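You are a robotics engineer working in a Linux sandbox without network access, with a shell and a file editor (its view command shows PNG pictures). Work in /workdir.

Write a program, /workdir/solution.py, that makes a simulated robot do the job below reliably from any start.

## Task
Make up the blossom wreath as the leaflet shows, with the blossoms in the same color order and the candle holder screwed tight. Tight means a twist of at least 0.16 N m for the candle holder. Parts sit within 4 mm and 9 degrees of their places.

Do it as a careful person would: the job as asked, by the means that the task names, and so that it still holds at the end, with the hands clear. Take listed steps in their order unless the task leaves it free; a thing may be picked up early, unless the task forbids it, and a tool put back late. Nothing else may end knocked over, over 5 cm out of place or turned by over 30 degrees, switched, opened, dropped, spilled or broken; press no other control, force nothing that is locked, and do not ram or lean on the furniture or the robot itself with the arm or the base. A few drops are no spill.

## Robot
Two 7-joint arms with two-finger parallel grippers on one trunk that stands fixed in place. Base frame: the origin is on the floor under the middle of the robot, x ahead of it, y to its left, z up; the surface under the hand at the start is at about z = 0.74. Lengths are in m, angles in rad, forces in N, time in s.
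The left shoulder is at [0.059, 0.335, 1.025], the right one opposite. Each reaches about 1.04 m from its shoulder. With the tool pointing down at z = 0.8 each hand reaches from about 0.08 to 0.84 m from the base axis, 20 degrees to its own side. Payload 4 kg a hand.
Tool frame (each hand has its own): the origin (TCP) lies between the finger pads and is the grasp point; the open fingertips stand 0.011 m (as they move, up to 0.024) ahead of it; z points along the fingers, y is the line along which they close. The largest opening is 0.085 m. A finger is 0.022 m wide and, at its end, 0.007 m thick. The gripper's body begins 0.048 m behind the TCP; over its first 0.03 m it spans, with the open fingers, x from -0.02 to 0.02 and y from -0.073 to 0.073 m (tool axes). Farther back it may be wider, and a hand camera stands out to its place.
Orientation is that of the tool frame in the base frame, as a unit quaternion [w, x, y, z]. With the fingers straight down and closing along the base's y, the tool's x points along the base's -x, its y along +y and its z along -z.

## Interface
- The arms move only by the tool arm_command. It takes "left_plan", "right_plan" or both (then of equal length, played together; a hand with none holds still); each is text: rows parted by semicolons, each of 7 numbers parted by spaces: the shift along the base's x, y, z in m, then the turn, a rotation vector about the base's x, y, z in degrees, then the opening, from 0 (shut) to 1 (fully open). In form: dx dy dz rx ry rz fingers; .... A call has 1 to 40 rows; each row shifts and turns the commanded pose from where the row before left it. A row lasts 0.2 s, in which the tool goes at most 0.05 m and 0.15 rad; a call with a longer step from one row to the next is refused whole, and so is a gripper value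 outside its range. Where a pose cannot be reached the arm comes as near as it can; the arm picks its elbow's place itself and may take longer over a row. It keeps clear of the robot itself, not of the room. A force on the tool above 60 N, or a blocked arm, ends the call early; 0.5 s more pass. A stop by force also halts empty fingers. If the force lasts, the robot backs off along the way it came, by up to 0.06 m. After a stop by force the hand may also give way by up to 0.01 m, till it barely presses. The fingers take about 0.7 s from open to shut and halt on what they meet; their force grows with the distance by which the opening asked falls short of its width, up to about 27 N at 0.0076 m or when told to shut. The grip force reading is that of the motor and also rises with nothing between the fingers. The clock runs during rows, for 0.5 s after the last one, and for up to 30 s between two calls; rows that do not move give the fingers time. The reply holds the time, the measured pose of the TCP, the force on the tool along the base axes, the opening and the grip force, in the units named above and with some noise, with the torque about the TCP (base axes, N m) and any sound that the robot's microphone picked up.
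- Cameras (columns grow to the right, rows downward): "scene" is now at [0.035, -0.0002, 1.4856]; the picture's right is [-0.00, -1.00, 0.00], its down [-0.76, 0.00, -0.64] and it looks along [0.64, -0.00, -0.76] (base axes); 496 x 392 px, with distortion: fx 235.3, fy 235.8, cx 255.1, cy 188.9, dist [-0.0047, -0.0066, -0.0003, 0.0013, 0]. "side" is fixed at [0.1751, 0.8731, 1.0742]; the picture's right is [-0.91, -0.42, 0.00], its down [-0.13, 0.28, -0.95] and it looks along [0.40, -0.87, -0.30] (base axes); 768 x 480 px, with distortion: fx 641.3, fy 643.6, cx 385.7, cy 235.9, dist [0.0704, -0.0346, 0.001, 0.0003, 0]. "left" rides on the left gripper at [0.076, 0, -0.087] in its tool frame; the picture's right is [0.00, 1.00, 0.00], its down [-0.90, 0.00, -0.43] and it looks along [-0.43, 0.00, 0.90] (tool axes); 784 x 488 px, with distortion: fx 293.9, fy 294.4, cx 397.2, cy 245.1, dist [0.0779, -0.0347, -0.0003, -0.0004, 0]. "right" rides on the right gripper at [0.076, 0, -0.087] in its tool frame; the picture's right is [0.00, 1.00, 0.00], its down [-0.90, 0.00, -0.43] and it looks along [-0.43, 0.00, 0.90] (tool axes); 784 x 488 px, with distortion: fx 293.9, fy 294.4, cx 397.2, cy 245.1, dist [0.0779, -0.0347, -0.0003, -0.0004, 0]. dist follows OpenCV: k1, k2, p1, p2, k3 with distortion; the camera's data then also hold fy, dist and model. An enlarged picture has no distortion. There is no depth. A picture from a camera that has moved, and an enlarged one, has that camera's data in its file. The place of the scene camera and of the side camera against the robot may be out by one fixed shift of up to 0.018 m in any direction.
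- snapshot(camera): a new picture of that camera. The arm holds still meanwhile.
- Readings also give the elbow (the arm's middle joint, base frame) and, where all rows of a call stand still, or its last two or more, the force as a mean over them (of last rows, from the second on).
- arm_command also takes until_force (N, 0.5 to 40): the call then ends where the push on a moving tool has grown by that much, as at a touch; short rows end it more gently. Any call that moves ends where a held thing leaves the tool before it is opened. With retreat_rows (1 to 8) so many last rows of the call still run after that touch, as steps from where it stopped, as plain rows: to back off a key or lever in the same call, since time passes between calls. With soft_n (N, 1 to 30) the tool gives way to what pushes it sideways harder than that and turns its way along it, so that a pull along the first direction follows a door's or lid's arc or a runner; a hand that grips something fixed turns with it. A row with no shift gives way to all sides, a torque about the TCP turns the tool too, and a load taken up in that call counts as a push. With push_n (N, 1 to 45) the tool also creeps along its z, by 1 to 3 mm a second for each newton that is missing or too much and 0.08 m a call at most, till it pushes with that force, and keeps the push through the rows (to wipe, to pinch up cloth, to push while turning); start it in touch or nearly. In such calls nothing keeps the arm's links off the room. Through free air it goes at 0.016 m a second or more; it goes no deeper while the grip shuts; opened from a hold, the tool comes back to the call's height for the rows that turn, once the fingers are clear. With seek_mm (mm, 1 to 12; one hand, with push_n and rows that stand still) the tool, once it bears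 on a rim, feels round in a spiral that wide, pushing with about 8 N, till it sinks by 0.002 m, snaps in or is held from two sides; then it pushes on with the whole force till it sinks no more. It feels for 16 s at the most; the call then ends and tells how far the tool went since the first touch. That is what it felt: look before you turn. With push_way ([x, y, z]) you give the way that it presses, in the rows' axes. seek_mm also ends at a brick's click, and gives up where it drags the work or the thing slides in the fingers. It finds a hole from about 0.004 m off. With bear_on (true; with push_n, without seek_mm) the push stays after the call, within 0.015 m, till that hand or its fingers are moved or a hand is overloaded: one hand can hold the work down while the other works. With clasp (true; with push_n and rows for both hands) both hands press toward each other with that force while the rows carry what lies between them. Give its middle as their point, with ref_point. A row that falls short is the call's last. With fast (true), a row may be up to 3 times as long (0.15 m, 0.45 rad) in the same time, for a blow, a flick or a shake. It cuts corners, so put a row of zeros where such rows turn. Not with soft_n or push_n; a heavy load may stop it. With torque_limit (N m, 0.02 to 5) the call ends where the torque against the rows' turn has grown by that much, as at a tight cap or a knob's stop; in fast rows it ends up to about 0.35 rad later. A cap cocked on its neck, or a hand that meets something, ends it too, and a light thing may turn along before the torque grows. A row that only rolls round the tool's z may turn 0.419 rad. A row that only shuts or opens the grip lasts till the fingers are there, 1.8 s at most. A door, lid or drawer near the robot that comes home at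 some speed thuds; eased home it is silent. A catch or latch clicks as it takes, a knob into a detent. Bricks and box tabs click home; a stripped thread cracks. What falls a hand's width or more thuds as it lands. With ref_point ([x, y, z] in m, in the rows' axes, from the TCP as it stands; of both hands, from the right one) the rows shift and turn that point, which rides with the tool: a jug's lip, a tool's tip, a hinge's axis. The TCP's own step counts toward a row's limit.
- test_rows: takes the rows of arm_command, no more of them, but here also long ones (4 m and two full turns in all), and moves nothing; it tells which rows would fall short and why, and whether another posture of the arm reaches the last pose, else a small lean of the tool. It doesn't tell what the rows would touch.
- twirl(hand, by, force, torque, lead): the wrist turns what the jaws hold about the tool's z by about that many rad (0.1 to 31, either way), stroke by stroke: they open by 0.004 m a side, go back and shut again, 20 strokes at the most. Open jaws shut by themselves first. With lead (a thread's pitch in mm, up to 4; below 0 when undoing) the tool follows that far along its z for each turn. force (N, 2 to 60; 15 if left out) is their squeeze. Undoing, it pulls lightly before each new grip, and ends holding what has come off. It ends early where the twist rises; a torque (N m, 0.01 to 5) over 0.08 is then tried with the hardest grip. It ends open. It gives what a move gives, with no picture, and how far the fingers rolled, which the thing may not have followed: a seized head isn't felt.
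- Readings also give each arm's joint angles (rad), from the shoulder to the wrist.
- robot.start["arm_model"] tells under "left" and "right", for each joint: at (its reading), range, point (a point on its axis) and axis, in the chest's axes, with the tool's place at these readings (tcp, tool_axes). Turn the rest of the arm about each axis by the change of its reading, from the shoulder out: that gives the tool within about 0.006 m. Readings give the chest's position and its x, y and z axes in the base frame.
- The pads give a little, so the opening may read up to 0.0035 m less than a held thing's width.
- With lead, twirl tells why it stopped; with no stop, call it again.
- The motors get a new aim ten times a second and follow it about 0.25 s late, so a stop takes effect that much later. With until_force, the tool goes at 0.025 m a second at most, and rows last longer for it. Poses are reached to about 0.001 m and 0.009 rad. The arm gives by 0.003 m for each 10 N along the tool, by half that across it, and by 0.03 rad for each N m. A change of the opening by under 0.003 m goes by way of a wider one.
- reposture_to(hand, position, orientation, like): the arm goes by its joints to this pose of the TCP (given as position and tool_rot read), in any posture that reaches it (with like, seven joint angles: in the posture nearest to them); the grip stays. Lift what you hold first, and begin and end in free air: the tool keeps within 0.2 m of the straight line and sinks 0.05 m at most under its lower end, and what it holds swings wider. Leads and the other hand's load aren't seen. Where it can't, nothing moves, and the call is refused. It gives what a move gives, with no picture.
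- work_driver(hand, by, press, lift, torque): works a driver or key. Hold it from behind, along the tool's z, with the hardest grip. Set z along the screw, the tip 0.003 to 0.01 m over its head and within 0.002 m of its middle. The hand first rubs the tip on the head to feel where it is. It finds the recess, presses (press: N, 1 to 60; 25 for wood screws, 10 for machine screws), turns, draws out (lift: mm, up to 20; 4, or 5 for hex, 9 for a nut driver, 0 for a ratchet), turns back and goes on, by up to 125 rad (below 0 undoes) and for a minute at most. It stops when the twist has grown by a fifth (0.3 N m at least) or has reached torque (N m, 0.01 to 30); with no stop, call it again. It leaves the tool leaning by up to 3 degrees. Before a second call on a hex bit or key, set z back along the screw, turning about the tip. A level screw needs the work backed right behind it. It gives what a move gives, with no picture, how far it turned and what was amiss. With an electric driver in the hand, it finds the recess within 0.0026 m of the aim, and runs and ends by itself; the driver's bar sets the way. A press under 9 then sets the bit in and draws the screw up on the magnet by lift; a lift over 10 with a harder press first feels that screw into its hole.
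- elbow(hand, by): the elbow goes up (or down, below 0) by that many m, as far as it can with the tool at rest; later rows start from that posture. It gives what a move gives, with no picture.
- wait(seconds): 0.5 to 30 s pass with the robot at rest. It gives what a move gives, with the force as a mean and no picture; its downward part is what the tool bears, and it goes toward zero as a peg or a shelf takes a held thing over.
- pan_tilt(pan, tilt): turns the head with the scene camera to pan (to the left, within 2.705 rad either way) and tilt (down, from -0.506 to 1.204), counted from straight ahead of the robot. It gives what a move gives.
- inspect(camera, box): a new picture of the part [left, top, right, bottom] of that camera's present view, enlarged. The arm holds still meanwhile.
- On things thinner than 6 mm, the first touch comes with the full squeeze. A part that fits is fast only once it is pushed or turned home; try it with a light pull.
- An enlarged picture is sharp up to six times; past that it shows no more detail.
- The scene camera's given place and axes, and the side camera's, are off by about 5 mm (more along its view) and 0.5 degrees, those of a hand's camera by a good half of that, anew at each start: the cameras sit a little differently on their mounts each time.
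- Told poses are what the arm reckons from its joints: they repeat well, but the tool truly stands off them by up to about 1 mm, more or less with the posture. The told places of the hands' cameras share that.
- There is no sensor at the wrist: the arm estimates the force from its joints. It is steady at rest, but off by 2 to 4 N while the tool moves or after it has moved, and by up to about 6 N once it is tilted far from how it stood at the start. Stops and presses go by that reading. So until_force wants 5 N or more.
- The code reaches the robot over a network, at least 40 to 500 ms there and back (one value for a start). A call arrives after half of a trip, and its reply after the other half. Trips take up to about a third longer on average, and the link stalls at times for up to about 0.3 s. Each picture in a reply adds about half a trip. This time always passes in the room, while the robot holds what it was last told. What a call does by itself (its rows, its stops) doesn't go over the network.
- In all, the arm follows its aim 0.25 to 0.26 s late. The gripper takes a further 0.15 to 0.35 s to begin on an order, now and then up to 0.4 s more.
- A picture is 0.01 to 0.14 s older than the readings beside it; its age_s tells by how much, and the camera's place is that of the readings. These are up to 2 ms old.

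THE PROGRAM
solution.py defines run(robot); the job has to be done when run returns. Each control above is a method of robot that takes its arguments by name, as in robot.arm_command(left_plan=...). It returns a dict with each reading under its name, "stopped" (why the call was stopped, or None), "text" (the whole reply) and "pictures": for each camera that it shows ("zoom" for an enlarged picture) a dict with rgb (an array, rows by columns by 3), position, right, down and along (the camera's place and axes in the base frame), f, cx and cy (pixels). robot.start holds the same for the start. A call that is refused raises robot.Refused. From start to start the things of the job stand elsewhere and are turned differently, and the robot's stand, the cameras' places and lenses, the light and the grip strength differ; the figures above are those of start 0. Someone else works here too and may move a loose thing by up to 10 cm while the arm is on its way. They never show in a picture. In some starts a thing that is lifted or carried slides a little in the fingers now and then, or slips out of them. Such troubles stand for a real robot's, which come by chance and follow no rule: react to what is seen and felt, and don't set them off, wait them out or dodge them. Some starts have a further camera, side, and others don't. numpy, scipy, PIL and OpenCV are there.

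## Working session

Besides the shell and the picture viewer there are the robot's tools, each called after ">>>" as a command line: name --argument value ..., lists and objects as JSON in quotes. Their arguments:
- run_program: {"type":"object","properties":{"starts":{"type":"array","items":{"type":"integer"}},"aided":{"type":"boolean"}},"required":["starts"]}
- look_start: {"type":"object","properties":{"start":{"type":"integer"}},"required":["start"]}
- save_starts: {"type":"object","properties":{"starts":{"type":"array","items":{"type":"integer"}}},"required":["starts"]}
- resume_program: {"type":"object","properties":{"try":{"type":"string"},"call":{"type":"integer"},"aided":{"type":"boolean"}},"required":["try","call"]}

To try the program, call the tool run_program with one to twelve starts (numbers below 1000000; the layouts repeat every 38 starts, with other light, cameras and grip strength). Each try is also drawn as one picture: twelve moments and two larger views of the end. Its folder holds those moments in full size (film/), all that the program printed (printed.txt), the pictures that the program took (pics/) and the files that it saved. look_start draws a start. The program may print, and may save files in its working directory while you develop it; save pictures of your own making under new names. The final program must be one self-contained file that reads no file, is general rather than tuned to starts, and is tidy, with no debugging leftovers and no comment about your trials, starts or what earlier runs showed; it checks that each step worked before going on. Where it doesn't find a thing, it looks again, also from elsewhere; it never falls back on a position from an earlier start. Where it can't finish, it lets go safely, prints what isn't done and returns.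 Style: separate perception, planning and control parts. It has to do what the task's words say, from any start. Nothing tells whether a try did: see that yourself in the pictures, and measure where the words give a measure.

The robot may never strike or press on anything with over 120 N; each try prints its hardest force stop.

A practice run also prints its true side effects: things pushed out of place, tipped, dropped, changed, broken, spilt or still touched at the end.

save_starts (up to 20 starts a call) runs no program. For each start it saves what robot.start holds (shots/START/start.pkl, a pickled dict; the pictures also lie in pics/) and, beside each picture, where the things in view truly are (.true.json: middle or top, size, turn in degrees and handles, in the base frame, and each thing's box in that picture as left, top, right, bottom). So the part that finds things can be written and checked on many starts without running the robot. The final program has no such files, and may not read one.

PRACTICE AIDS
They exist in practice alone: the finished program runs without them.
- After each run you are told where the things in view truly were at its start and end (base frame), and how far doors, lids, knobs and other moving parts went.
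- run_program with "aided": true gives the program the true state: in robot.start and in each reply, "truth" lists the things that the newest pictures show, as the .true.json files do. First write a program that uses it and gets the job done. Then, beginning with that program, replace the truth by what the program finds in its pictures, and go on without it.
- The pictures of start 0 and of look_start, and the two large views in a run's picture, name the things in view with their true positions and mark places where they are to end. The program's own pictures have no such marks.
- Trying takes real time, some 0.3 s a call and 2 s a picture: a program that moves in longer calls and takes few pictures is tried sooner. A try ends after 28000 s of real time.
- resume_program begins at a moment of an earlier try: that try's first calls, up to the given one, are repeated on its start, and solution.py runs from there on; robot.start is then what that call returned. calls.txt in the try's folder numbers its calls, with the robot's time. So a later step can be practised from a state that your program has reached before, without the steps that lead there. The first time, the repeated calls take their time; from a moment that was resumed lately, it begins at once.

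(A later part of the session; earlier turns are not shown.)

```bash
cd /workdir && ls && wc -l src/*.py && cat build.sh && cat src/00_head.py src/10_shapes.py
```

```text
__pycache__
build.sh
data
dev
mont.py
pics
runs
shots
solution.py
src
start0
v
   112 src/00_head.py
   233 src/10_shapes.py
   272 src/20_vision.py
    43 src/25_base.py
   302 src/30_finding.py
    39 src/35_leaflet.py
    36 src/37_terrain.py
    53 src/38_closeup.py
    94 src/40_kinematics.py
   113 src/45_paths.py
   278 src/50_plan.py
   125 src/60_arm.py
   283 src/70_hand.py
   179 src/80_job.py
  2162 total
#!/bin/bash
# usage: build.sh [extra python lines]
cd /workdir; for f in runs/*/state.pkl; do [ -f $f ] && cp -n $f data/state$(dirname $f | sed 's/.*start//').pkl; done
for f in src/*.py; do cat $f; echo; echo; done | sed -e :a -e '/^\n*$/{$d;N;ba' -e '}' > solution.py
if [ "$1" != final ]; then cat dev/hook.py >> solution.py; printf '%s\n' "$@" >> solution.py; fi
python -m py_compile solution.py
"""Makes up the blossom wreath kit with a two-armed robot.

The file has five parts: geometry helpers, the kit's shapes, perception,
planning and control. Lengths are in m, angles in rad, poses are 4 x 4 matrices.
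"""
from copy import copy
from dataclasses import dataclass
from functools import lru_cache
from itertools import combinations, islice, product

import cv2
import numpy as np
from scipy.optimize import least_squares
from scipy.spatial.transform import Rotation

# =============================================================================
# Geometry helpers
# =============================================================================

MM = 0.001
DEG = np.pi / 180
UP = np.array([0.0, 0.0, 1.0])


def unit(v):
    v = np.asarray(v, float)
    return v / np.maximum(np.linalg.norm(v, axis=-1, keepdims=True), 1e-12)


def turn(rotvec):
    return cv2.Rodrigues(np.array(rotvec, float))[0]


def rotvec(rotation):
    return Rotation.from_matrix(rotation).as_rotvec()


def make_pose(position=(0, 0, 0), rotation=np.eye(3)):
    pose = np.eye(4)
    pose[:3, :3], pose[:3, 3] = rotation, position
    return pose


def inverse(pose):
    return make_pose(-pose[:3, :3].T @ pose[:3, 3], pose[:3, :3].T)


def apply(pose, points):
    return np.asarray(points) @ pose[:3, :3].T + pose[:3, 3]


def shifted(pose, shift):
    return make_pose(pose[:3, 3] + shift, pose[:3, :3])


def nudged(pose, step):
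    """The pose shifted by step[:3] and turned about its origin by step[3:]."""
    return make_pose(pose[:3, 3] + step[:3], turn(step[3:]) @ pose[:3, :3])


def step_between(start, end):
    return np.r_[end[:3, 3] - start[:3, 3], rotvec(end[:3, :3] @ start[:3, :3].T)]


def spun(pose, angle):
    """The pose turned about its own z."""
    return pose @ make_pose(rotation=turn(UP * angle))


def heading(angle):
    angle = np.asarray(angle, float)
    return np.stack([np.cos(angle), np.sin(angle), np.zeros_like(angle)], -1)


def azimuth(v):
    return np.arctan2(v[1], v[0])


def wrap(angle, period=2 * np.pi):
    return (angle + period / 2) % period - period / 2


def angle_between(a, b):
    return np.arctan2(np.linalg.norm(np.cross(a, b)), np.dot(a, b))


def swing(a, b):
    """The least rotation that takes direction a to direction b."""
    return turn(unit(np.cross(a, b) + [1e-11, 0, 0]) * angle_between(a, b))


def tilt_of(pose):
    return angle_between(pose[:3, 2], UP)


def levelled(pose):
    return make_pose(pose[:3, 3], swing(pose[:3, 2], UP) @ pose[:3, :3])


def roll_between(start, end):
    """The turn about a pose's z that is left once that axis is swung into place."""
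    rest = (swing(start[:3, 2], end[:3, 2]) @ start[:3, :3]).T @ end[:3, :3]
    return np.arctan2(rest[1, 0], rest[0, 0])


def flat_distance(a, b):
    return np.linalg.norm((np.asarray(a) - b)[..., :2], axis=-1)


def pointing_down(yaw):
    """Tool axes with the fingers down and the hand camera toward yaw."""
    return np.c_[heading(yaw), heading(yaw - np.pi / 2), -UP]
# =============================================================================
# The kit's shapes
#
# contours(eye) gives, in the shape's own frame, points on its edges, their
# tangents and whether each is seen from eye. faint is the contrast at which
# one of its edges counts half, hulls are point sets whose convex hulls
# together cover the shape, and skin are points that show the shape's colour.
# =============================================================================


def joined(pieces):
    return tuple(np.concatenate(column) for column in zip(*pieces))


def arc(radius, z, count, start=0.0, end=2 * np.pi):
    angles = start + (np.arange(count) + 0.5) / count * (end - start)
    return radius * heading(angles) + z * UP, heading(angles + np.pi / 2)


def line(start, end, count):
    shares = (np.arange(count)[:, None] + 0.5) / count
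    return start + shares * (end - start), np.tile(unit(end - start), (count, 1))


class Turned:
    """A solid of revolution, in mm.

    bands are its slices (z0, z1, outer radius at z0 and at z1, inner radius),
    the main one first; rims are the circles (radius, z) that show as edges.
    """

    def __init__(self, bands, rims, spacing=2.0, faint=0.06, opaque=True):
        self.bands, self.spacing = np.array(bands) * MM, spacing * MM
        self.skin = arc(0.8 * self.bands[0, 2], self.bands[0, :2].mean(), 24)[0]
        self.rim_z, self.rim_radii = self.bands[0, 1], [r for r in self.bands[0, 3:] if r]
        self.rims = joined(arc(r * MM, z * MM, int(2 * np.pi * r / spacing) + 1) for r, z in rims)
        self.faint, self.opaque = faint, opaque
        self.radius, self.height = self.bands[:, 2:4].max(), self.bands[:, 1].max()
        self.hulls = [np.r_[arc(r0, z0, 16)[0], arc(r1, z1, 16)[0]] for z0, z1, r0, r1, _ in self.bands]

    def contours(self, eye):
        pieces = [self.rims]
        for z0, z1, r0, r1, _ in self.bands:
            cosine = (r0 + (r1 - r0) * (eye[2] - z0) / (z1 - z0)) / (np.hypot(*eye[:2]) + 1e-9)
            for side in (-1, 1):
                way = heading(azimuth(eye) + side * np.arccos(np.clip(cosine, -1, 1)))
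                points, tangents = line(r0 * way + z0 * UP, r1 * way + z1 * UP,
                                        int((z1 - z0) / self.spacing + 0.5))
                pieces.append((points, tangents * (abs(cosine) < 0.9)))
        points, tangents = joined(pieces)
        return points, tangents, tangents.any(1) & ~self.hides(points, eye)

    def hides(self, points, eye):
        hidden = np.zeros(len(points), bool)
        if self.opaque:
            steps = np.linspace(0.15, 1, 24) ** 2 * np.hypot(2 * self.radius, self.height)
            way = points[:, None] + unit(eye - points)[:, None] * steps[:, None]
            r, z = np.hypot(way[..., 0], way[..., 1]), way[..., 2]
            for z0, z1, r0, r1, inner in self.bands:
                outer = r0 + (r1 - r0) * (z - z0) / (z1 - z0)
                hidden |= np.any((z > z0) & (z < z1) & (r >= inner) & (r < outer - 0.03 * MM), 1)
        return hidden


class Pick(Turned):
    """A stem and a knob with a crown of petals or leaves between them.

    crown is a list of closed or open polylines along the crown's outer edge.
    """

    def __init__(self, bands, rims, crown):
        super().__init__(bands, rims, spacing=1.2, faint=0.08)
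        self.edge = np.concatenate(crown)
        self.rims = joined([(self.edge, np.concatenate([unit(np.gradient(c, axis=0)) for c in crown])), self.rims])
        self.rim_z, self.rim_radii = self.edge[:, 2].mean(), [flat_distance(self.edge, 0).mean()]
        self.reach = flat_distance(self.edge, 0).max()
        self.hulls += [np.r_[c, [self.bands[2, 1] * UP]] for c in crown]
        self.skin = self.edge[::4] * [0.75, 0.75, 1]

    def contours(self, eye):
        points, tangents, seen = super().contours(eye)
        share = (self.rim_z - points[:, 2]) / (eye[2] - points[:, 2] + 1e-9)
        behind = (share > 0) & (flat_distance(points + share[:, None] * (eye - points), 0) < self.reach)
        behind[:len(self.edge)] = False
        return points, tangents, seen & ~behind


class Wire:
    """A shape whose contours are seen from anywhere above it."""

    faint = 0.08

    def __init__(self, pieces, hulls=(), skin=()):
        self.points, self.tangents = joined(pieces)
        self.hulls, self.skin = hulls, skin

    def contours(self, eye):
        return self.points, self.tangents, np.ones(len(self.points), bool)


class Group:
    """Shapes that stand in fixed poses against each other."""

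    faint = 0.08

    def __init__(self, members):
        self.members = members

    def contours(self, eye):
        pieces = []
        for shape, pose in self.members:
            points, tangents, seen = shape.contours(apply(inverse(pose), eye))
            pieces.append((apply(pose, points), tangents @ pose[:3, :3].T, seen))
        return joined(pieces)


BASE_RADIUS, BASE_THICKNESS = 135 * MM, 14 * MM
RING_INNER, RING_MIDDLE, RING_HEIGHT = 92 * MM, 113.5 * MM, 18 * MM
STEM_LENGTH = 16 * MM

# The edge of a blossom's petals, every 3 degrees: its radius and its height, in mm.
PETAL_RADII = (
    25.7, 26.4, 26.7, 26.6, 26.5, 26.3, 26.4, 26.4, 26.3, 26.2, 25.8, 25.1, 24.8, 25.7, 26.2,
    26.5, 26.6, 26.7, 26.7, 26.7, 26.9, 27.0, 26.7, 26.4, 26.1, 26.9, 27.1, 26.9, 26.6, 26.4,
    26.4, 26.4, 26.4, 26.2, 25.8, 25.2, 24.5, 25.3, 25.6, 25.8, 25.9, 25.9, 25.8, 26.0, 26.1,
    26.0, 25.9, 25.3, 25.2, 25.8, 26.0, 25.9, 25.9, 25.8, 25.8, 25.8, 25.7, 25.5, 25.4, 24.9,
    24.1, 24.8, 25.4, 25.8, 25.9, 26.0, 26.0, 26.0, 26.1, 26.2, 26.2, 25.9, 25.5, 25.4, 26.0,
    26.2, 26.1, 26.0, 26.0, 25.9, 26.1, 26.0, 25.9, 25.5, 25.0, 24.8, 25.5, 25.9, 26.2, 26.3,
    26.3, 26.3, 26.4, 26.5, 26.6, 26.4, 25.9, 25.5, 26.2, 26.4, 26.5, 26.4, 26.2, 26.2, 26.3,
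    26.2, 26.0, 25.7, 25.3, 25.6, 26.0, 26.3, 26.4, 26.4, 26.4, 26.4, 26.6, 26.6, 26.5, 26.0,
)
PETAL_HEIGHTS = (
    32.2, 32.9, 33.0, 32.7, 32.3, 32.0, 32.3, 32.3, 32.4, 32.5, 32.5, 32.3, 31.5, 31.7, 32.0,
    32.0, 32.2, 32.2, 32.4, 32.5, 32.7, 32.5, 32.1, 31.6, 31.7, 31.7, 32.6, 33.2, 33.2, 33.1,
    33.2, 33.3, 33.3, 33.3, 33.2, 33.0, 32.5, 31.2, 31.4, 31.5, 31.6, 31.6, 31.7, 31.6, 31.3,
    31.4, 31.7, 32.2, 32.5, 32.8, 32.7, 32.3, 31.9, 31.9, 32.0, 32.2, 32.4, 32.5, 32.3, 32.2,
    32.0, 30.8, 30.9, 31.0, 31.1, 31.2, 31.3, 31.2, 31.2, 31.2, 31.6, 32.1, 32.4, 32.5, 32.5,
    32.1, 31.8, 31.8, 32.0, 32.1, 32.2, 32.3, 32.4, 32.4, 32.3, 31.0, 30.9, 31.1, 31.2, 31.3,
    31.4, 31.5, 31.5, 31.3, 31.4, 31.9, 32.2, 32.5, 32.7, 32.4, 32.1, 31.9, 31.9, 32.1, 32.2,
    32.3, 32.3, 32.3, 31.5, 31.4, 31.7, 31.8, 32.0, 32.0, 32.1, 32.1, 31.7, 31.3, 31.5, 31.8,
)
# Half of a leaf's edge from stalk to tip (x, y, z in mm), and each leaf's turn in degrees and its stretch.
LEAF_EDGE = ((9, 3.3, 19.1), (11, 4.9, 19.6), (13, 6.4, 20.3), (16, 8.2, 21.0), (19, 9.5, 21.6), (22, 9.8, 22.0),
             (25, 9.2, 22.1), (28, 7.6, 22.0), (31, 5.0, 21.7), (33, 3.0, 21.4), (34.7, 0.0, 20.8))
LEAVES = ((1.1, 1.006), (72.1, 1.001), (144.0, 1.003), (217.4, 1.019), (289.0, 1.029))


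def quarter_shape():
    """A ring quarter: the origin is under its middle eyelet, x points outward."""
    top = RING_HEIGHT * UP - RING_MIDDLE * heading(0)
    pieces = [arc(RING_INNER, 0, 36, -44 * DEG, 44 * DEG), arc(BASE_RADIUS, 0, 44, -44 * DEG, 44 * DEG)]
    pieces += [line(RING_INNER * way, BASE_RADIUS * way, 10) for way in heading([-44.53 * DEG, 44.53 * DEG])]
    holes = [(-15, 4.4), (15, 4.4)] + [(angle, radius) for angle in (-30, 0, 30) for radius in (3.05, 6.0)]
    for angle, radius in holes:
        points, tangents = arc(radius * MM, 0, 16)
        pieces.append((points + RING_MIDDLE * heading(angle * DEG), tangents))
    hulls = [np.array([top + r * heading((start + a) * DEG) - z * UP
                       for r in (RING_INNER, BASE_RADIUS) for a in (0, 7.5, 15) for z in (0, RING_HEIGHT)])
             for start in range(-45, 45, 15)]
    skin = np.concatenate([arc(RING_MIDDLE + r * MM, 0, 14, -43 * DEG, 43 * DEG)[0] for r in (-15, 15)])
    return Wire([(points + top, tangents) for points, tangents in pieces], hulls, skin + top)


def leaf_edges():
    half = np.array([np.interp(np.linspace(0, 10, 17), range(11), column) for column in zip(*LEAF_EDGE)]).T
    leaf = np.r_[half[:-1] * [1, -1, 1], half[::-1]] * MM
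    return [leaf * [stretch, 1, 1] @ turn(UP * angle * DEG).T for angle, stretch in LEAVES]


def petal_edge():
    return (heading(np.arange(120) * 3 * DEG) * np.c_[PETAL_RADII].T + np.outer(PETAL_HEIGHTS, UP)) * MM


STEM = [(0, 2, 1.8, 2.9, 0), (2, 16, 2.9, 2.9, 0)]
SHAPES = {
    "quarter": quarter_shape(),
    "dish": Turned([(0, 11.4, 30, 30, 27), (0, 3, 27.1, 27.1, 3.4)],
                   [(30, 11.4), (29.4, 12), (27.6, 12), (27, 11.4), (30, 0.6), (4, 3), (3.35, 0)]),
    "holder": Turned([(15, 32.4, 21, 21, 18), (11, 15, 11, 21, 0), (0, 11, 11, 11, 0)],
                     [(20.4, 33), (18.6, 33), (21, 15), (18, 18), (11, 11), (11, 0.5)]),
    "candle": Turned([(0, 58.5, 17, 17, 0), (58.5, 60, 17, 16, 0), (60, 68, 2, 4.4, 0), (68, 80, 4.4, 0.5, 0)],
                     [(17, 1), (16, 60)]),
    "glass": Turned([(0, 114, 26.2, 26.2, 23.2)], [(26.2, 114), (23.2, 114), (26.2, 0), (23.2, 0)],
                    faint=0.03, opaque=False),
    "leaf": Pick(STEM + [(16, 20, 8, 8, 0), (20, 24, 5.5, 6.85, 0), (24, 34, 6.85, 6.85, 0), (34, 38, 6.85, 4, 0)],
                 [(4, 38), (1.8, 0)], leaf_edges()),
    "blossom": Pick(STEM + [(16, 26, 8, 8, 0), (28, 41, 6.2, 6.2, 0), (41, 44, 6.2, 4, 0)],
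                    [(4, 44), (1.8, 0)], [petal_edge()]),
}
PEG = Turned([(0, 14.4, 4, 4, 0), (14.4, 17.4, 4, 2.4, 0)], [(4, 0), (2.4, 17.4)])
STUD = Turned([(0, 11, 3, 3, 0), (11, 13, 3, 2, 0)], [(3, 0), (2, 13)])
STUD_END = Turned([(3, 11, 3, 3, 0), (11, 13, 3, 2, 0)], [(3, 11), (2, 13)], spacing=0.8)
BASE_RIM = Wire([arc(BASE_RADIUS, -1.6 * MM, 100)])


def peg_poses(quarter):
    """Poses on the base, whose origin is the middle of its top face."""
    return [make_pose(RING_MIDDLE * heading((90 * quarter + angle) * DEG)) for angle in (30, 60)]


BARE_BASE = Group([(BASE_RIM, np.eye(4)), (STUD, np.eye(4))]
                  + [(PEG, pose) for quarter in range(4) for pose in peg_poses(quarter)])

WIDEST = 85 * MM


def fingertip_depth(opening):
    """How far ahead of the TCP the fingertips stand; they swing on an arc."""
    return np.sqrt((57.15 * MM) ** 2 - (opening / 2 - 5.8 * MM) ** 2) - 33 * MM


def box_corners(low, high):
    return np.stack(np.meshgrid(*zip(low, high)), -1).reshape(-1, 3)


def finger_hulls(opening):
    """The pads, the finger ends and the links behind them, in the tool frame."""
    y, tip = opening / 2 / MM, fingertip_depth(opening) / MM
    hulls = [box_corners((-11.5, y, tip - 38), (11.5, y + 7.5, tip)),
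             np.r_[box_corners((-8, y + 7, tip - 4), (8, y + 9, tip - 3)),
                   box_corners((-14, y + 4, tip - 48), (14, y + 20, tip - 36))],
             np.r_[box_corners((-19, y + 3, tip - 60), (19, y + 31, tip - 42)),
                   box_corners((-20, 6, -85), (20, 52 + y / 2, -65))]]
    return [hull * [MM, side * MM, MM] for hull in hulls for side in (-1, 1)]


# The palm, the wrist, the camera on its bracket and the two housings on the wrist.
PALM = box_corners((-37, -40, -150), (37, 40, -62)) * MM
HAND_HULLS = [PALM,
              box_corners((-44, -44, -350), (44, 44, -150)) * MM,
              box_corners((30, -20, -125), (103, 20, -77)) * MM,
              box_corners((30, -47, -170), (80, 47, -135)) * MM,
              box_corners((-56, -20, -120), (-30, 20, -75)) * MM]
```

```bash
cd /workdir && cat src/20_vision.py src/25_base.py
```

```text
# =============================================================================
# Perception: pictures and the fitting of shapes to their edges
# =============================================================================


class View:
    """A picture with the pose of its camera and a mask of what is clear in it.

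    balance is the hue that this camera sees in the base's wood; hues count from there.
    """

    def __init__(self, picture, pose, balance=0.0):
        self.rgb = np.ascontiguousarray(picture["rgb"])
        self.focal = np.array([picture["f"], picture.get("fy", picture["f"])])
        self.middle = np.array([picture["cx"], picture["cy"]]) - 0.5
        self.dist = picture.get("dist")
        self.pose, self.balance = pose, balance
        self.clear = np.pad(np.ones(np.array(self.rgb.shape[:2]) - 6, np.uint8), 3)
        self.smoothed = {}

    @property
    def eye(self):
        return self.pose[:3, 3]

    def project(self, points):
        local = (points - self.eye) @ self.pose[:3, :3]
        flat = local[..., :2] / np.maximum(local[..., 2:], 1e-4)
        if self.dist is not None:
            k1, k2, p1, p2, k3 = self.dist
            x, y = np.moveaxis(np.clip(flat, -3, 3), -1, 0)
            r2 = np.minimum(x * x + y * y, 2.8)
            radial = 1 + r2 * (k1 + r2 * (k2 + r2 * k3))
            flat = np.stack([x * radial + 2 * p1 * x * y + p2 * (r2 + 2 * x * x),
                             y * radial + 2 * p2 * x * y + p1 * (r2 + 2 * y * y)], -1)
        return flat * self.focal + self.middle

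    def rays(self, pixels):
        flat = (np.asarray(pixels, float) - self.middle) / self.focal
        if self.dist is not None:
            flat = cv2.undistortPoints(flat.reshape(-1, 1, 2), np.eye(3),
                                       np.asarray(self.dist)).reshape(flat.shape)
        return unit(np.concatenate([flat, np.ones_like(flat[..., :1])], -1) @ self.pose[:3, :3].T)

    def at_height(self, pixels, z):
        rays = self.rays(pixels)
        return self.eye + rays * (z - self.eye[2]) / np.minimum(rays[..., 2:], -1e-3)

    def pixel_size(self, point):
        return max((point - self.eye) @ self.pose[:3, 2], 0.01) / self.focal[0]

    def without(self, hulls):
        """The same view with whatever the hulls cover masked out."""
        view = copy(self)
        view.clear = self.clear.copy()
        for hull in hulls:
            corners = cv2.convexHull(np.clip(self.project(hull), -2e4, 2e4).astype(np.int32))
            cv2.fillConvexPoly(view.clear, corners, 0)
            cv2.polylines(view.clear, [corners], True, 0, 5)
        return view

    def shows(self, points):
        return sample(self.clear, self.project(points)) > 0

    def colours(self, pixels, blur=0.7):
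        blur = round(blur, 1)
        if blur not in self.smoothed:
            self.smoothed[blur] = cv2.GaussianBlur(self.rgb, (0, 0), blur)
        return sample(self.smoothed[blur], pixels).astype(np.float32)

    def hues(self, points):
        """Log ratios of red and of blue to green."""
        light = np.log(self.colours(self.project(points), 1.0) + 5)
        return light[..., ::2] - light[..., 1:2] - self.balance


def told_pose(picture):
    axes = np.c_[picture["right"], picture["down"], picture["along"]]
    return make_pose(picture["position"], turn(rotvec(axes)))


def sample(image, pixels):
    """Reads an image between its pixels, for an array of places of any shape."""
    count = pixels.size // 2
    grid = np.zeros((-(-max(count, 1) // 1024) * 1024, 2), np.float32)
    grid[:count] = np.clip(pixels.reshape(-1, 2), -1e4, 1e4)
    values = cv2.remap(image, grid.reshape(-1, 1024, 2), None, cv2.INTER_LINEAR,
                       borderMode=cv2.BORDER_REPLICATE)
    return values.reshape(len(grid), -1)[:count].reshape(pixels.shape[:-1] + image.shape[2:])


def contrast(a, b):
    """How much two colours differ; a change of hue counts for more than one of light."""
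    red, green, blue = np.moveaxis(a - b, -1, 0)
    return np.sqrt((red + green + blue) ** 2 / 9 + (red - green) ** 2 + (green - blue) ** 2 + (blue - red) ** 2)


@dataclass
class Edges:
    """Edges of one picture that were matched to points of a shape's contours."""
    view: View
    index: np.ndarray
    points: np.ndarray
    pixels: np.ndarray
    normals: np.ndarray
    weights: np.ndarray

    def misses(self, pose):
        return ((self.view.project(apply(pose, self.points)) - self.pixels) * self.normals).sum(1)

    def slopes(self, pose):
        """How the misses change as the pose is nudged."""
        places = apply(pose, self.points)
        moves = (self.view.project(places + 1e-5 * np.eye(3)[:, None]) - self.view.project(places)) / 1e-5
        by_shift = (moves * self.normals).sum(-1).T
        return np.c_[by_shift, np.cross(places - pose[:3, 3], by_shift)]


def outline(view, shape, pose):
    """The seen contour points of a shape, with their pixels and normals."""
    points, tangents, seen = shape.contours(apply(inverse(pose), view.eye))
    index = np.flatnonzero(seen & view.shows(apply(pose, points)))
    pixels = view.project(apply(pose, points[index]))
    along = unit(view.project(apply(pose, points[index] + 1e-5 * tangents[index])) - pixels)
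    return index, points[index], pixels, along[:, ::-1] * [1, -1]


def edge_profiles(view, pixels, normals, offsets, faint):
    """Contrast, and edge strength from 0 to 1, at even offsets along each normal."""
    step = offsets[1] - offsets[0]
    across = np.r_[offsets[0] - step, offsets, offsets[-1] + step]
    places = pixels[:, None] + across[:, None] * normals[:, None]
    aside = 1.5 * step * (normals[:, None, ::-1] * [1, -1])
    left, middle, right = (view.colours(places + k * aside, 0.7 * step) for k in (-1, 0, 1))
    mean = (left + middle + right) / 3
    strength = contrast(mean[:, 2:], mean[:, :-2])
    slant = contrast(left[:, 1:-1], right[:, 1:-1])
    floor = faint * (mean[:, 1:-1].mean(-1) + 40)
    return strength, strength ** 2 / (strength ** 2 + 2 * slant ** 2 + floor ** 2)


def match_edges(view, shape, pose, reach):
    """For each seen contour point, the likeliest edge within reach."""
    index, points, pixels, normals = outline(view, shape, pose)
    span = max(reach / view.pixel_size(pose[:3, 3]), 2.5)
    step = 2.0 ** max(0, np.ceil(np.log2(span / 14)))
    offsets = np.arange(-np.ceil(span / step) - 1, np.ceil(span / step) + 2) * step
    raw, strength = edge_profiles(view, pixels, normals, offsets, shape.faint)
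    before, here, after = raw[:, :-2], raw[:, 1:-1], raw[:, 2:]
    merit = strength[:, 1:-1] * ((here >= before) & (here > after))
    nearness = np.exp(-(offsets[1:-1] / span) ** 2)
    best = np.arange(len(index)), (merit * here ** 0.25 * nearness).argmax(1)
    bend = np.minimum(before[best] - 2 * here[best] + after[best], -1e-9)
    offset = offsets[1:-1][best[1]] + step * np.clip((before[best] - after[best]) / (2 * bend), -1, 1)
    return Edges(view, index, points, pixels + offset[:, None] * normals, normals, merit[best])


@dataclass
class Fit:
    """A fitted pose; support is the share of the contour that lies on edges."""
    pose: np.ndarray
    support: float


def stiffness(shifts, turns, axes=np.eye(3), lever=np.zeros(3)):
    """A prior for a pose, from its likely shifts along and turns about given axes.

    The turns go round the point that lies lever from the pose's origin.
    """
    moves = np.kron(np.eye(2), axes.T)
    moves[:3, 3:] = axes.T @ np.cross(lever, np.eye(3))
    likely = np.r_[np.broadcast_to(shifts, 3), np.broadcast_to(turns, 3)]
    return moves.T @ np.diag(likely ** -2.0) @ moves


def fit_pose(shape, pose, views, prior, reaches=(3 * MM, 1.5 * MM, 0.8 * MM, 0.5 * MM), anchor=None):
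    """Moves a shape till its contours lie on the pictures' edges."""
    anchor = pose if anchor is None else anchor
    for reach in reaches:
        matches = [match_edges(view, shape, pose, reach) for view in views]
        slopes = [m.slopes(pose) for m in matches]
        for softness in (0.6, 0.4, 0.25, 0.25):
            normal, pull = prior.copy(), prior @ step_between(pose, anchor)
            for m, slope in zip(matches, slopes):
                size = m.view.pixel_size(pose[:3, 3])
                miss = m.misses(pose)
                weight = m.weights / (1 + (miss / max(softness * reach / size, 0.7)) ** 2) ** 2
                weight /= max(1.0, 0.25 * MM / size) ** 2
                normal += slope.T @ (slope * weight[:, None])
                pull -= slope.T @ (weight * miss)
            pose = nudged(pose, np.linalg.solve(normal, pull))
    return Fit(pose, edge_support(matches, pose))


def edge_support(matches, pose):
    hits = [m.weights * np.exp(-(m.misses(pose) / max(1.2, 0.3 * MM / m.view.pixel_size(pose[:3, 3]))) ** 2)
            for m in matches]
    hits = np.concatenate(hits)
    return hits.sum() / max(len(hits), 30)


def edge_scores(view, shape, reference, poses, coarseness):
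    """How well a shape's contours lie on edges in each of many poses near a reference.

    Gives the summed edge strength and the number of points seen, for each pose.
    Edges that all run one way count for less.
    """
    points, tangents, seen = shape.contours(apply(inverse(reference), view.eye))
    ends = np.stack([points[seen], points[seen] + 1e-4 * tangents[seen]])[:, ::max(1, seen.sum() // 100)]
    placed = ends[:, None] @ poses[:, :3, :3].transpose(0, 2, 1) + poses[:, None, :3, 3]
    pixels, ahead = view.project(placed)
    along = unit(ahead - pixels)
    blur = 2 ** (np.round(2 * np.log2(max(0.7, coarseness / view.pixel_size(reference[:3, 3])))) / 2)
    across = 1.3 * blur * along[..., ::-1] * [1, -1]
    a, b, c, d = view.colours(pixels + np.stack([across, -across, 1.3 * blur * along, -1.3 * blur * along]), blur)
    strength, slant = contrast(a, b) ** 2, contrast(c, d) ** 2
    floor = (2 * shape.faint * ((a + b).mean(-1) / 2 + 40)) ** 2
    shown = sample(view.clear, pixels) > 0
    hits = shown * strength / (strength + 6 * slant + floor)
    one_way = abs((hits * (along[..., 0] + 1j * along[..., 1]) ** 2).sum(1))
    return hits.sum(1) - 0.6 * one_way, shown.sum(1)


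def grid(*axes):
    return np.stack(np.meshgrid(*axes, indexing="ij"), -1).reshape(-1, len(axes))


def spread(half, step):
    count = int(np.ceil(half / step - 1e-9))
    return np.arange(-count, count + 1) * step


def pose_scores(shape, reference, poses, views, coarseness):
    total, count = np.sum([edge_scores(view, shape, reference, poses, coarseness) for view in views], 0)
    return total / (count + 40)


def variants(pose, steps):
    """The pose nudged by each of many steps."""
    poses = np.tile(pose, (len(steps), 1, 1))
    poses[:, :3, 3] += steps[:, :3]
    poses[:, :3, :3] = Rotation.from_rotvec(steps[:, 3:]).as_matrix() @ pose[:3, :3]
    return poses


def best_shift(shape, pose, views, shifts, coarseness):
    """The best of the pose's shifted copies."""
    poses = variants(pose, np.pad(shifts, ((0, 0), (0, 3))))
    scores = pose_scores(shape, pose, poses, views, coarseness)
    return Fit(poses[scores.argmax()], scores.max())


def home_in(shape, pose, views, prior, coarseness=2 * MM, count=300):
    """Fits a shape that may be as far off as the prior allows.

    Trial poses are drawn round the best of the last ones, on ever finer edges.
    """
    random = np.random.default_rng(0)
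    middle, scatter = np.zeros(6), np.linalg.inv(prior)
    for grain in np.geomspace(coarseness, 0.5 * MM, 7):
        steps = middle + random.standard_normal((count, 6)) @ np.linalg.cholesky(scatter).T
        scores = pose_scores(shape, nudged(pose, middle), variants(pose, steps), views, grain)
        best = steps[np.argsort(-scores)[:count // 12]]
        middle, scatter = best.mean(0), 0.8 * np.cov(best.T) + 0.15 * scatter
    return fit_pose(shape, nudged(pose, middle), views, prior, (1.5 * MM, 0.8 * MM, 0.5 * MM), anchor=pose)


def best_of(fits):
    return max(fits, key=lambda fit: fit.support)


def ranked(fits):
    return sorted(fits, key=lambda fit: -fit.support)
# =============================================================================
# Perception: the wreath base, and the cameras' calibration on it
# =============================================================================


def find_base(views, height):
    """The base's place, roughly and without its turn, by its round edge."""
    shifts = grid(spread(0.06, 0.012), spread(0.06, 0.012), [0])
    tiles = grid(np.arange(0.25, 0.8, 0.13), spread(0.39, 0.13), [height])
    rough = best_of(best_shift(BASE_RIM, make_pose(tile), views, shifts, 7 * MM) for tile in tiles)
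    return best_shift(BASE_RIM, rough.pose, views, shifts / 4, 5 * MM)


def fit_bare_base(view, rough):
    """The pose of the base in one view, from a place that is up to a few cm off."""
    shifts = grid(spread(0.03, 0.005), spread(0.03, 0.005), spread(0.024, 0.008))
    pose = best_shift(BASE_RIM, rough, [view], shifts, 3 * MM).pose
    pose = fit_pose(BASE_RIM, pose, [view], stiffness(0.02, 1e-4), (6 * MM, 3 * MM, 2 * MM)).pose
    angles = np.arange(-45, 45, 0.5) * DEG
    pegs = np.array([p[:3, 3] + z * UP for k in range(4) for p in peg_poses(k) for z in (4 * MM, 12 * MM)])
    places = np.array([apply(spun(pose, angle), pegs) for angle in angles])
    shown = view.shows(places)
    light = np.log(view.colours(view.project(places), 2 * MM / view.pixel_size(pose[:3, 3]))[..., 1] + 10)
    pose = spun(pose, angles[((light * shown).sum(1) / np.maximum(shown.sum(1), 1)).argmin()])
    return fit_pose(BARE_BASE, pose, [view], stiffness(0.02, 0.05), (4 * MM, 3 * MM, 2 * MM, MM, MM))


def calibrate(tools, views, bases, mount):
    """The camera's pose on the tool, and the base's pose, from views of the bare base."""
    matches = [match_edges(view, BARE_BASE, base, MM) for view, base in zip(views, bases)]

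    def misses(x):
        errors = [x[:6] / 0.01, x[12:] / np.resize([1e-4] * 3 + [7e-4] * 3, len(x) - 12)]
        for tool, edges, slack in zip(tools, matches, x[12:].reshape(-1, 6)):
            edges.view.pose = nudged(tool, slack) @ nudged(mount, x[:6])
            errors.append(edges.misses(nudged(bases[0], x[6:12])) * np.sqrt(edges.weights))
        return np.concatenate(errors)

    for edges, base in zip(matches, bases):
        on_rim = edges.index < len(BASE_RIM.points)
        edges.weights = edges.weights * np.where(on_rim, 0.05, 1) / (1 + edges.misses(base) ** 2) ** 2
    x = least_squares(misses, np.zeros(12 + 6 * len(views)), x_scale=MM).x
    return nudged(mount, x[:6]), nudged(bases[0], x[6:12])
```

```bash
cd /workdir && cat src/30_finding.py
```

```text
# =============================================================================
# Perception: finding the loose parts
# =============================================================================

# The parts' hues, and how far they spread.
HUES = {"green": ((-0.42, -0.27), (0.21, 0.30)), "brass": ((0.10, -0.72), (0.22, 0.48)),
        "white": ((-0.125, 0.17), (0.06, 0.11)), "pink": ((0.40, 0.45), (0.25, 0.18)),
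        "yellow": ((0.04, -0.62), (0.16, 0.36)), "purple": ((0.10, 0.77), (0.20, 0.30)),
        "wood": ((0.01, 0.0), (0.08, 0.13)), "mat": ((-0.23, 0.32), (0.07, 0.11))}
BLOSSOM_COLOURS = ("white", "pink", "yellow", "purple")
# The support from which a fit leaves no doubt, and the share of it that will do.
SURE = {"quarter": 0.62, "blossom": 0.55, "leaf": 0.54, "dish": 0.46, "holder": 0.5, "candle": 0.45, "glass": 0.42}
FAIR = 0.62


@dataclass(eq=False)
class Part:
    """A part of the kit; seat is its place on the base, once it has been put there."""
    kind: str
    colour: str
    pose: np.ndarray = None
    seat: np.ndarray = None
    doubtful: bool = False

    def __str__(self):
        return f"{self.colour} {self.kind}"

    @property
    def shape(self):
        return SHAPES[self.kind]

    @property
    def middle(self):
        return apply(self.pose, self.shape.skin.mean(0))

    @property
    def hulls(self):
        return [apply(self.pose, hull) for hull in self.shape.hulls]

    def box(self, margin):
        points = np.concatenate(self.hulls)
        return box_corners(points.min(0) - [margin, margin, 0], points.max(0) + [margin, margin, 0])

    def covers(self, place):
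        spots = apply(self.pose, self.shape.skin) if self.kind == "quarter" else self.middle[None]
        return np.linalg.norm((spots - place) * [1, 1, 0.7], axis=1).min() < (0.012 if len(spots) > 1 else 0.024)


def likeness(hues, colour):
    middle, width = HUES[colour]
    off = (hues - middle) / width
    return 1 / (1 + (off[..., 0] ** 2 + off[..., 1] ** 2) ** 3)


def colour_share(views, points, colour):
    """For each point, how much of what the views show there has that colour."""
    shown = [view.shows(points) for view in views]
    return sum(s * likeness(view.hues(points), colour) for s, view in zip(shown, views)) / np.maximum(sum(shown), 1.3)


def nearest_views(views, point, count=4):
    around = point + arc(0.035, 0, 12)[0]
    return sorted((v for v in views if v.shows(around).mean() > 0.45),
                  key=lambda v: flat_distance(v.eye, point) - 0.4 * v.shows(around).mean())[:count]


class Area:
    """A level grid on the mat over which things are sought, leaving out the leaflet."""

    CELL = 2 * MM

    def __init__(self, middle, halves, ground, leaflet):
        xs, ys = (at + spread(half, self.CELL) for at, half in zip(middle, halves))
        self.points, self.leaflet = grid(xs, ys, [ground]).reshape(len(xs), len(ys), 3), leaflet

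    def peaks(self, layers, heights, least):
        """The places where maps, one for each height, have their peaks; the highest first."""
        best, level = np.max(layers, 0).astype(np.float32), np.argmax(layers, 0)
        cells = np.nonzero((best > least) & (best == cv2.dilate(best, np.ones((19, 19)))))
        places = self.points[cells] + np.outer(np.asarray(heights)[level[cells]], UP)
        places = places[np.argsort(-best[cells])]
        behind, aside, _ = apply(inverse(self.leaflet), places).T
        return list(places[(behind < -0.01) | (abs(aside) > 0.215)])

    def patches(self, views, colour, size):
        """The middles of patches of a colour that are about that size."""
        heights, layers = np.arange(4, 55, 10) * MM, []
        for height in heights:
            share = colour_share(views, self.points[::2, ::2] + height * UP, colour)
            share = cv2.resize(share, self.points.shape[1::-1])
            agreed, wide = (cv2.GaussianBlur(share ** 3, (0, 0), k * size / self.CELL) for k in (0.25, 0.55))
            doubted = cv2.GaussianBlur(share * (1 - share), (0, 0), 0.55 * size / self.CELL)
            layers.append((agreed - 1.1 * wide) * (wide / (wide + doubted + 1e-3)) ** 2)
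        return self.peaks(layers, heights, 0.004)

    def edge_matches(self, views, height, faint, templates):
        """Maps of how well the edges at a height match templates: weights times squared normals, as complex numbers."""
        field, count = 0, 0
        for view in views:
            pixels = view.project(self.points + height * UP)
            shown = np.float32(sample(view.clear, pixels) > 0)
            plan = cv2.GaussianBlur(view.colours(pixels, 1.0), (0, 0), 0.6)
            light = plan.mean(-1, keepdims=True)
            dx, dy = np.gradient(np.dstack([light, 1.7 * (plan - light)]), axis=(0, 1))
            weight = shown / ((dx * dx + dy * dy).sum(-1) + (0.7 * faint * (light[..., 0] + 40)) ** 2)
            field, count = field + ((dx + 1j * dy) ** 2).sum(-1) * weight, count + shown
        return [(cv2.filter2D(field.real, -1, template.real) + cv2.filter2D(field.imag, -1, template.imag))
                / cv2.filter2D(count + 0.7, -1, abs(template)) for template in templates]

    def rings(self, views, shape):
        """The middles of level circles that could be a round part's rim."""
        across = spread(max(shape.rim_radii) + 4 * MM, self.CELL)
        offsets = across[:, None] + 1j * across
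        ring = sum(np.exp(2j * np.angle(offsets) - ((abs(offsets) - r) / (1.8 * MM)) ** 2) for r in shape.rim_radii)
        heights = shape.rim_z + np.array([-7, 0, 14]) * MM
        layers = [self.edge_matches(views, height, shape.faint, [ring])[0] for height in heights]
        return [place - (shape.rim_z - shape.skin[:, 2].mean()) * UP for place in self.peaks(layers, heights, 0.15)]

    def tubes(self, views, shape):
        """The middles of pairs of lines that could be the sides of a lying tube."""
        across, templates = spread(0.8 * shape.height, self.CELL), []
        for way in np.exp(1j * np.arange(0, 180, 6) * DEG):
            offsets = (across[:, None] + 1j * across) / way
            sides = np.exp(-((abs(offsets.real) - 1.04 * shape.radius) / (3 * MM)) ** 2)
            templates.append(way ** 2 * sides * np.interp(abs(offsets.imag) / shape.height, (0.45, 0.6, 0.8), (1, -1, 0)))
        heights = shape.radius + np.array([-5, 5, 20, 35]) * MM
        return self.peaks([np.max(self.edge_matches(views, height, shape.faint, templates), 0) for height in heights],
                          heights, 0.04)


def centred(shape, middle, rotation):
    return make_pose(middle - rotation @ shape.skin.mean(0), rotation)


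def leanings(most):
    """Rotations that lean z to all sides, by up to most and about 18 degrees apart."""
    return [turn(tilt * heading(side)) for tilt in np.arange(0, most + 0.01, 18 * DEG)
            for side in np.linspace(0, 2 * np.pi, int(20 * np.sin(tilt)) + 1, endpoint=False)]


def with_petals_matched(fit, views, prior):
    """A blossom's fit, turned about its stem so that the petals' ruffles match."""
    shape = SHAPES["blossom"]
    count = len(shape.edge)
    matches = [match_edges(view, shape, fit.pose, 2 * MM) for view in views]
    misses, slopes, weights = [], [], []
    for m in matches:
        rim = m.index < count
        rolled = np.array([shape.edge[(m.index[rim] - k) % count] @ turn(UP * k * 2 * np.pi / count).T
                           for k in range(count)])
        misses.append(((m.view.project(apply(fit.pose, rolled)) - m.pixels[rim]) * m.normals[rim]).sum(-1))
        slopes.append(m.slopes(fit.pose)[rim])
        weights.append(m.weights[rim])
    misses, slopes, weights = np.hstack(misses), np.vstack(slopes), np.hstack(weights)
    misses -= (misses * weights) @ slopes @ np.linalg.solve(slopes.T @ (slopes * weights[:, None]) + prior, slopes.T)
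    likeliest = np.argsort(np.abs(misses) @ weights)[:3]
    return best_of(fit_pose(shape, spun(fit.pose, k * 2 * np.pi / count), views, prior, (MM, 0.7 * MM, 0.5 * MM))
                   for k in likeliest)


def refit(kind, pose, views, prior, coarseness=2 * MM):
    """The exact pose of a part whose pose is known as well as the prior says."""
    shape = SHAPES[kind]
    fit = best_of([fit_pose(shape, pose, views, prior), home_in(shape, pose, views, prior, coarseness)])
    if kind == "leaf":
        return best_of(fit_pose(shape, spun(fit.pose, spin * DEG), views, prior, (1.5 * MM, MM, 0.7 * MM, 0.5 * MM))
                       for spin in range(0, 360, 72))
    if kind == "candle" and tilt_of(fit.pose) > 45 * DEG:
        end_for_end = fit.pose @ make_pose(shape.bands[1, 1] * UP, turn([np.pi, 0, 0]))
        return best_of(fit_pose(shape, end, views, stiffness(2 * MM, 0.05)) for end in (fit.pose, end_for_end))
    return best_of([fit, with_petals_matched(fit, views, prior)]) if kind == "blossom" else fit


def blossom_colour(hues):
    """The blossom colour that is nearest to most of the hues."""
    red, blue = np.median(hues, 0)
    if blue > 0.3 and red > -0.03:
        return "purple" if blue - red > 0.38 else "pink"
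    return "yellow" if blue < -0.17 else "white"


def confirm(part, pose, views, shift=3 * MM, lean=0.15):
    """Fits a part that lies near a pose. A fit on the wrong colour has no support."""
    shape, poses = part.shape, [pose]
    if part.kind == "quarter":
        centre = make_pose(-RING_MIDDLE * heading(0))
        poses += [spun(pose @ centre, slide * DEG) @ inverse(centre) for slide in (-30, -15, 15, 30)]
        pose = poses[pose_scores(shape, pose, np.array(poses), views, 2.5 * MM).argmax()]
        lean /= 3
    fit = refit(part.kind, pose, views, stiffness(shift, lean, lever=pose[:3, :3] @ shape.skin.mean(0)))
    skin = apply(fit.pose, shape.skin)
    hues = np.concatenate([view.hues(skin)[view.shows(skin)] for view in views] + [np.zeros((1, 2))])
    if (likeness(hues, "green").mean() > 0.4) != (part.colour == "green") and part.kind != "glass":
        fit.support = 0.0
    if part.kind == "blossom" and blossom_colour(hues) != part.colour:
        fit.support = 0.0
    return fit


def trials_at(part, middle, views, most_lean):
    """For each lean of a part, the pose in which its silhouette best covers a patch of colour."""
    shape = part.shape
    spins = {"quarter": np.arange(0, 360, 5), "leaf": np.arange(0, 72, 14.4)}.get(part.kind, np.zeros(1)) * DEG
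    cell = 3 * MM if part.kind == "quarter" else 1.5 * MM
    half, play = 36, 20
    plane = middle + cell * grid(spread(half + play, 1), spread(half + play, 1), [0])
    colours = {part.colour, "green" if part.kind == "blossom" else part.colour}
    patches = [np.float32(view.shows(plane) * np.max([likeness(view.hues(plane), c) for c in colours], 0))
               .reshape(2 * (half + play) + 1, -1) for view in views]
    sights = np.array([(view.eye - middle) / (view.eye - middle)[2] for view in views])
    shifts = grid(spread(12, 1), spread(12, 1), spread(0.018, 3 * MM) / cell) @ np.r_[np.eye(3)[:2], [sights.mean(0)]]
    cells = [np.clip(np.round(shifts - shifts[:, 2:] * sight).astype(int) + play, 0, 2 * play).T for sight in sights]

    def best_cover(pose):
        hulls = [(apply(pose, hull) - middle) / cell for hull in shape.hulls]
        cover = 0
        for patch, sight, (rows, columns, _) in zip(patches, sights, cells):
            shadow = np.zeros((2 * half + 1,) * 2, np.float32)
            for hull in hulls:
                corners = np.round(8 * ((hull - hull[:, 2:] * sight)[:, 1::-1] + half))
                cv2.fillConvexPoly(shadow, cv2.convexHull(corners.astype(np.int32, order="C")), 1, shift=3)
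            margin = cv2.dilate(shadow, np.ones((9, 9))) - shadow
            cover += cv2.matchTemplate(patch, shadow - margin, cv2.TM_CCORR)[rows, columns] / shadow.sum()
        return Fit(shifted(pose, cell * shifts[cover.argmax()]), cover.max() / len(views))

    return [best_of(best_cover(centred(shape, middle, leaning @ turn(UP * spin))) for spin in spins)
            for leaning in leanings(min(most_lean, {"quarter": 18 * DEG, "dish": 36 * DEG}.get(part.kind, np.pi)))]


def tube_at(shape, middle, views):
    """The rough pose of a tube that lies near a place."""
    shifts = grid(spread(0.012, 0.004), spread(0.004, 0.004), spread(0.024, 0.006))

    def best_at(yaws, tilts):
        rotations = [turn(UP * yaw) @ turn([0, tilt, 0]) for yaw, tilt in grid(yaws, tilts) * DEG]
        return best_of(best_shift(shape, centred(shape, middle, r), views, shifts @ r.T, 2 * MM) for r in rotations)

    level = best_at(np.arange(0, 180, 7.5), [90]).pose
    return best_at(azimuth(level[:3, 2]) / DEG + spread(4, 4), 90 + spread(28, 7))


def trial_poses(part, views, area, known, tipped):
    """Rough poses in which a part might lie, the likeliest first."""
    shape, has_rim = part.shape, part.kind not in ("quarter", "leaf")

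    def worthwhile(places, count):
        return [place for place in places
                if len(nearest_views(views, place)) > 1 and not any(other.covers(place) for other in known)][:count]

    standing = []
    for place in worthwhile(area.rings(views, shape), 24) if has_rim else ():
        pose, near = centred(shape, place, np.eye(3)), nearest_views(views, place)
        if part.kind != "blossom" or colour_share(near, apply(pose, shape.skin), part.colour).mean() > 0.15:
            standing.append(best_shift(shape, pose, near, grid(*[spread(2 * MM, 2 * MM)] * 3), 1.5 * MM))
    if has_rim and not tipped:
        return [fit.pose for fit in ranked(standing)]
    if part.kind == "glass":
        lying = [tube_at(shape, place, nearest_views(views, place)) for place in worthwhile(area.tubes(views, shape), 12)]
        return [fit.pose for fit in ranked(lying)[:6] + ranked(standing)[:6]]
    rest = [view.without(hull for other in known if other.kind != "glass" for hull in other.hulls) for view in views]
    places = worthwhile(area.patches(rest, part.colour, 0.04 if tipped else 0.055), 6 if tipped else 16)
    if part.kind == "blossom":
        places += worthwhile(area.patches(rest, "green", 0.018), 3)
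    by_place = [ranked(trials_at(part, place, nearest_views(views, place, 3), np.pi * tipped)) for place in places]
    by_rank = [ranked(fits) for fits in zip(*by_place)]
    return [fit.pose for fits in [*by_rank[:1], ranked(standing)[:3], *by_rank[1:5]] for fit in fits]


def find_parts(sought, known, views, area):
    """Gives a pose to each sought part that the views show, and tells which are still missing.

    Parts that stand are sought first, then those that lie tipped.
    """
    missing, known = list(sought), list(known)
    for tipped in (False, True):
        for kind, colour in dict.fromkeys((part.kind, part.colour) for part in missing):
            alike = [part for part in missing if (part.kind, part.colour) == (kind, colour)]
            doubtful = []

            def is_free(pose):
                return not any(other.covers(Part(kind, colour, pose).middle) for other in known)

            def accept(fit):
                if alike and is_free(fit.pose):
                    known.append(alike.pop(0))
                    known[-1].pose, known[-1].doubtful = fit.pose, tipped
                    missing.remove(known[-1])

            poses = filter(is_free, trial_poses(alike[0], views, area, known, tipped))
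            for pose in islice(poses, 2 * len(alike) + (20 if tipped else 4)):
                near = nearest_views(views, Part(kind, colour, pose).middle)
                if alike and len(near) > 1:
                    fit = confirm(alike[0], pose, near)
                    if 0.5 < fit.support / SURE[kind] < 1.2:
                        fit = best_of([fit, confirm(alike[0], fit.pose, near, 5 * MM, 0.2)])
                    if fit.support > SURE[kind] + 0.2 * tipped:
                        accept(fit)
                    elif tipped and fit.support > FAIR * SURE[kind]:
                        doubtful.append(fit)
            for fit in ranked(doubtful):
                accept(fit)
    return missing
```

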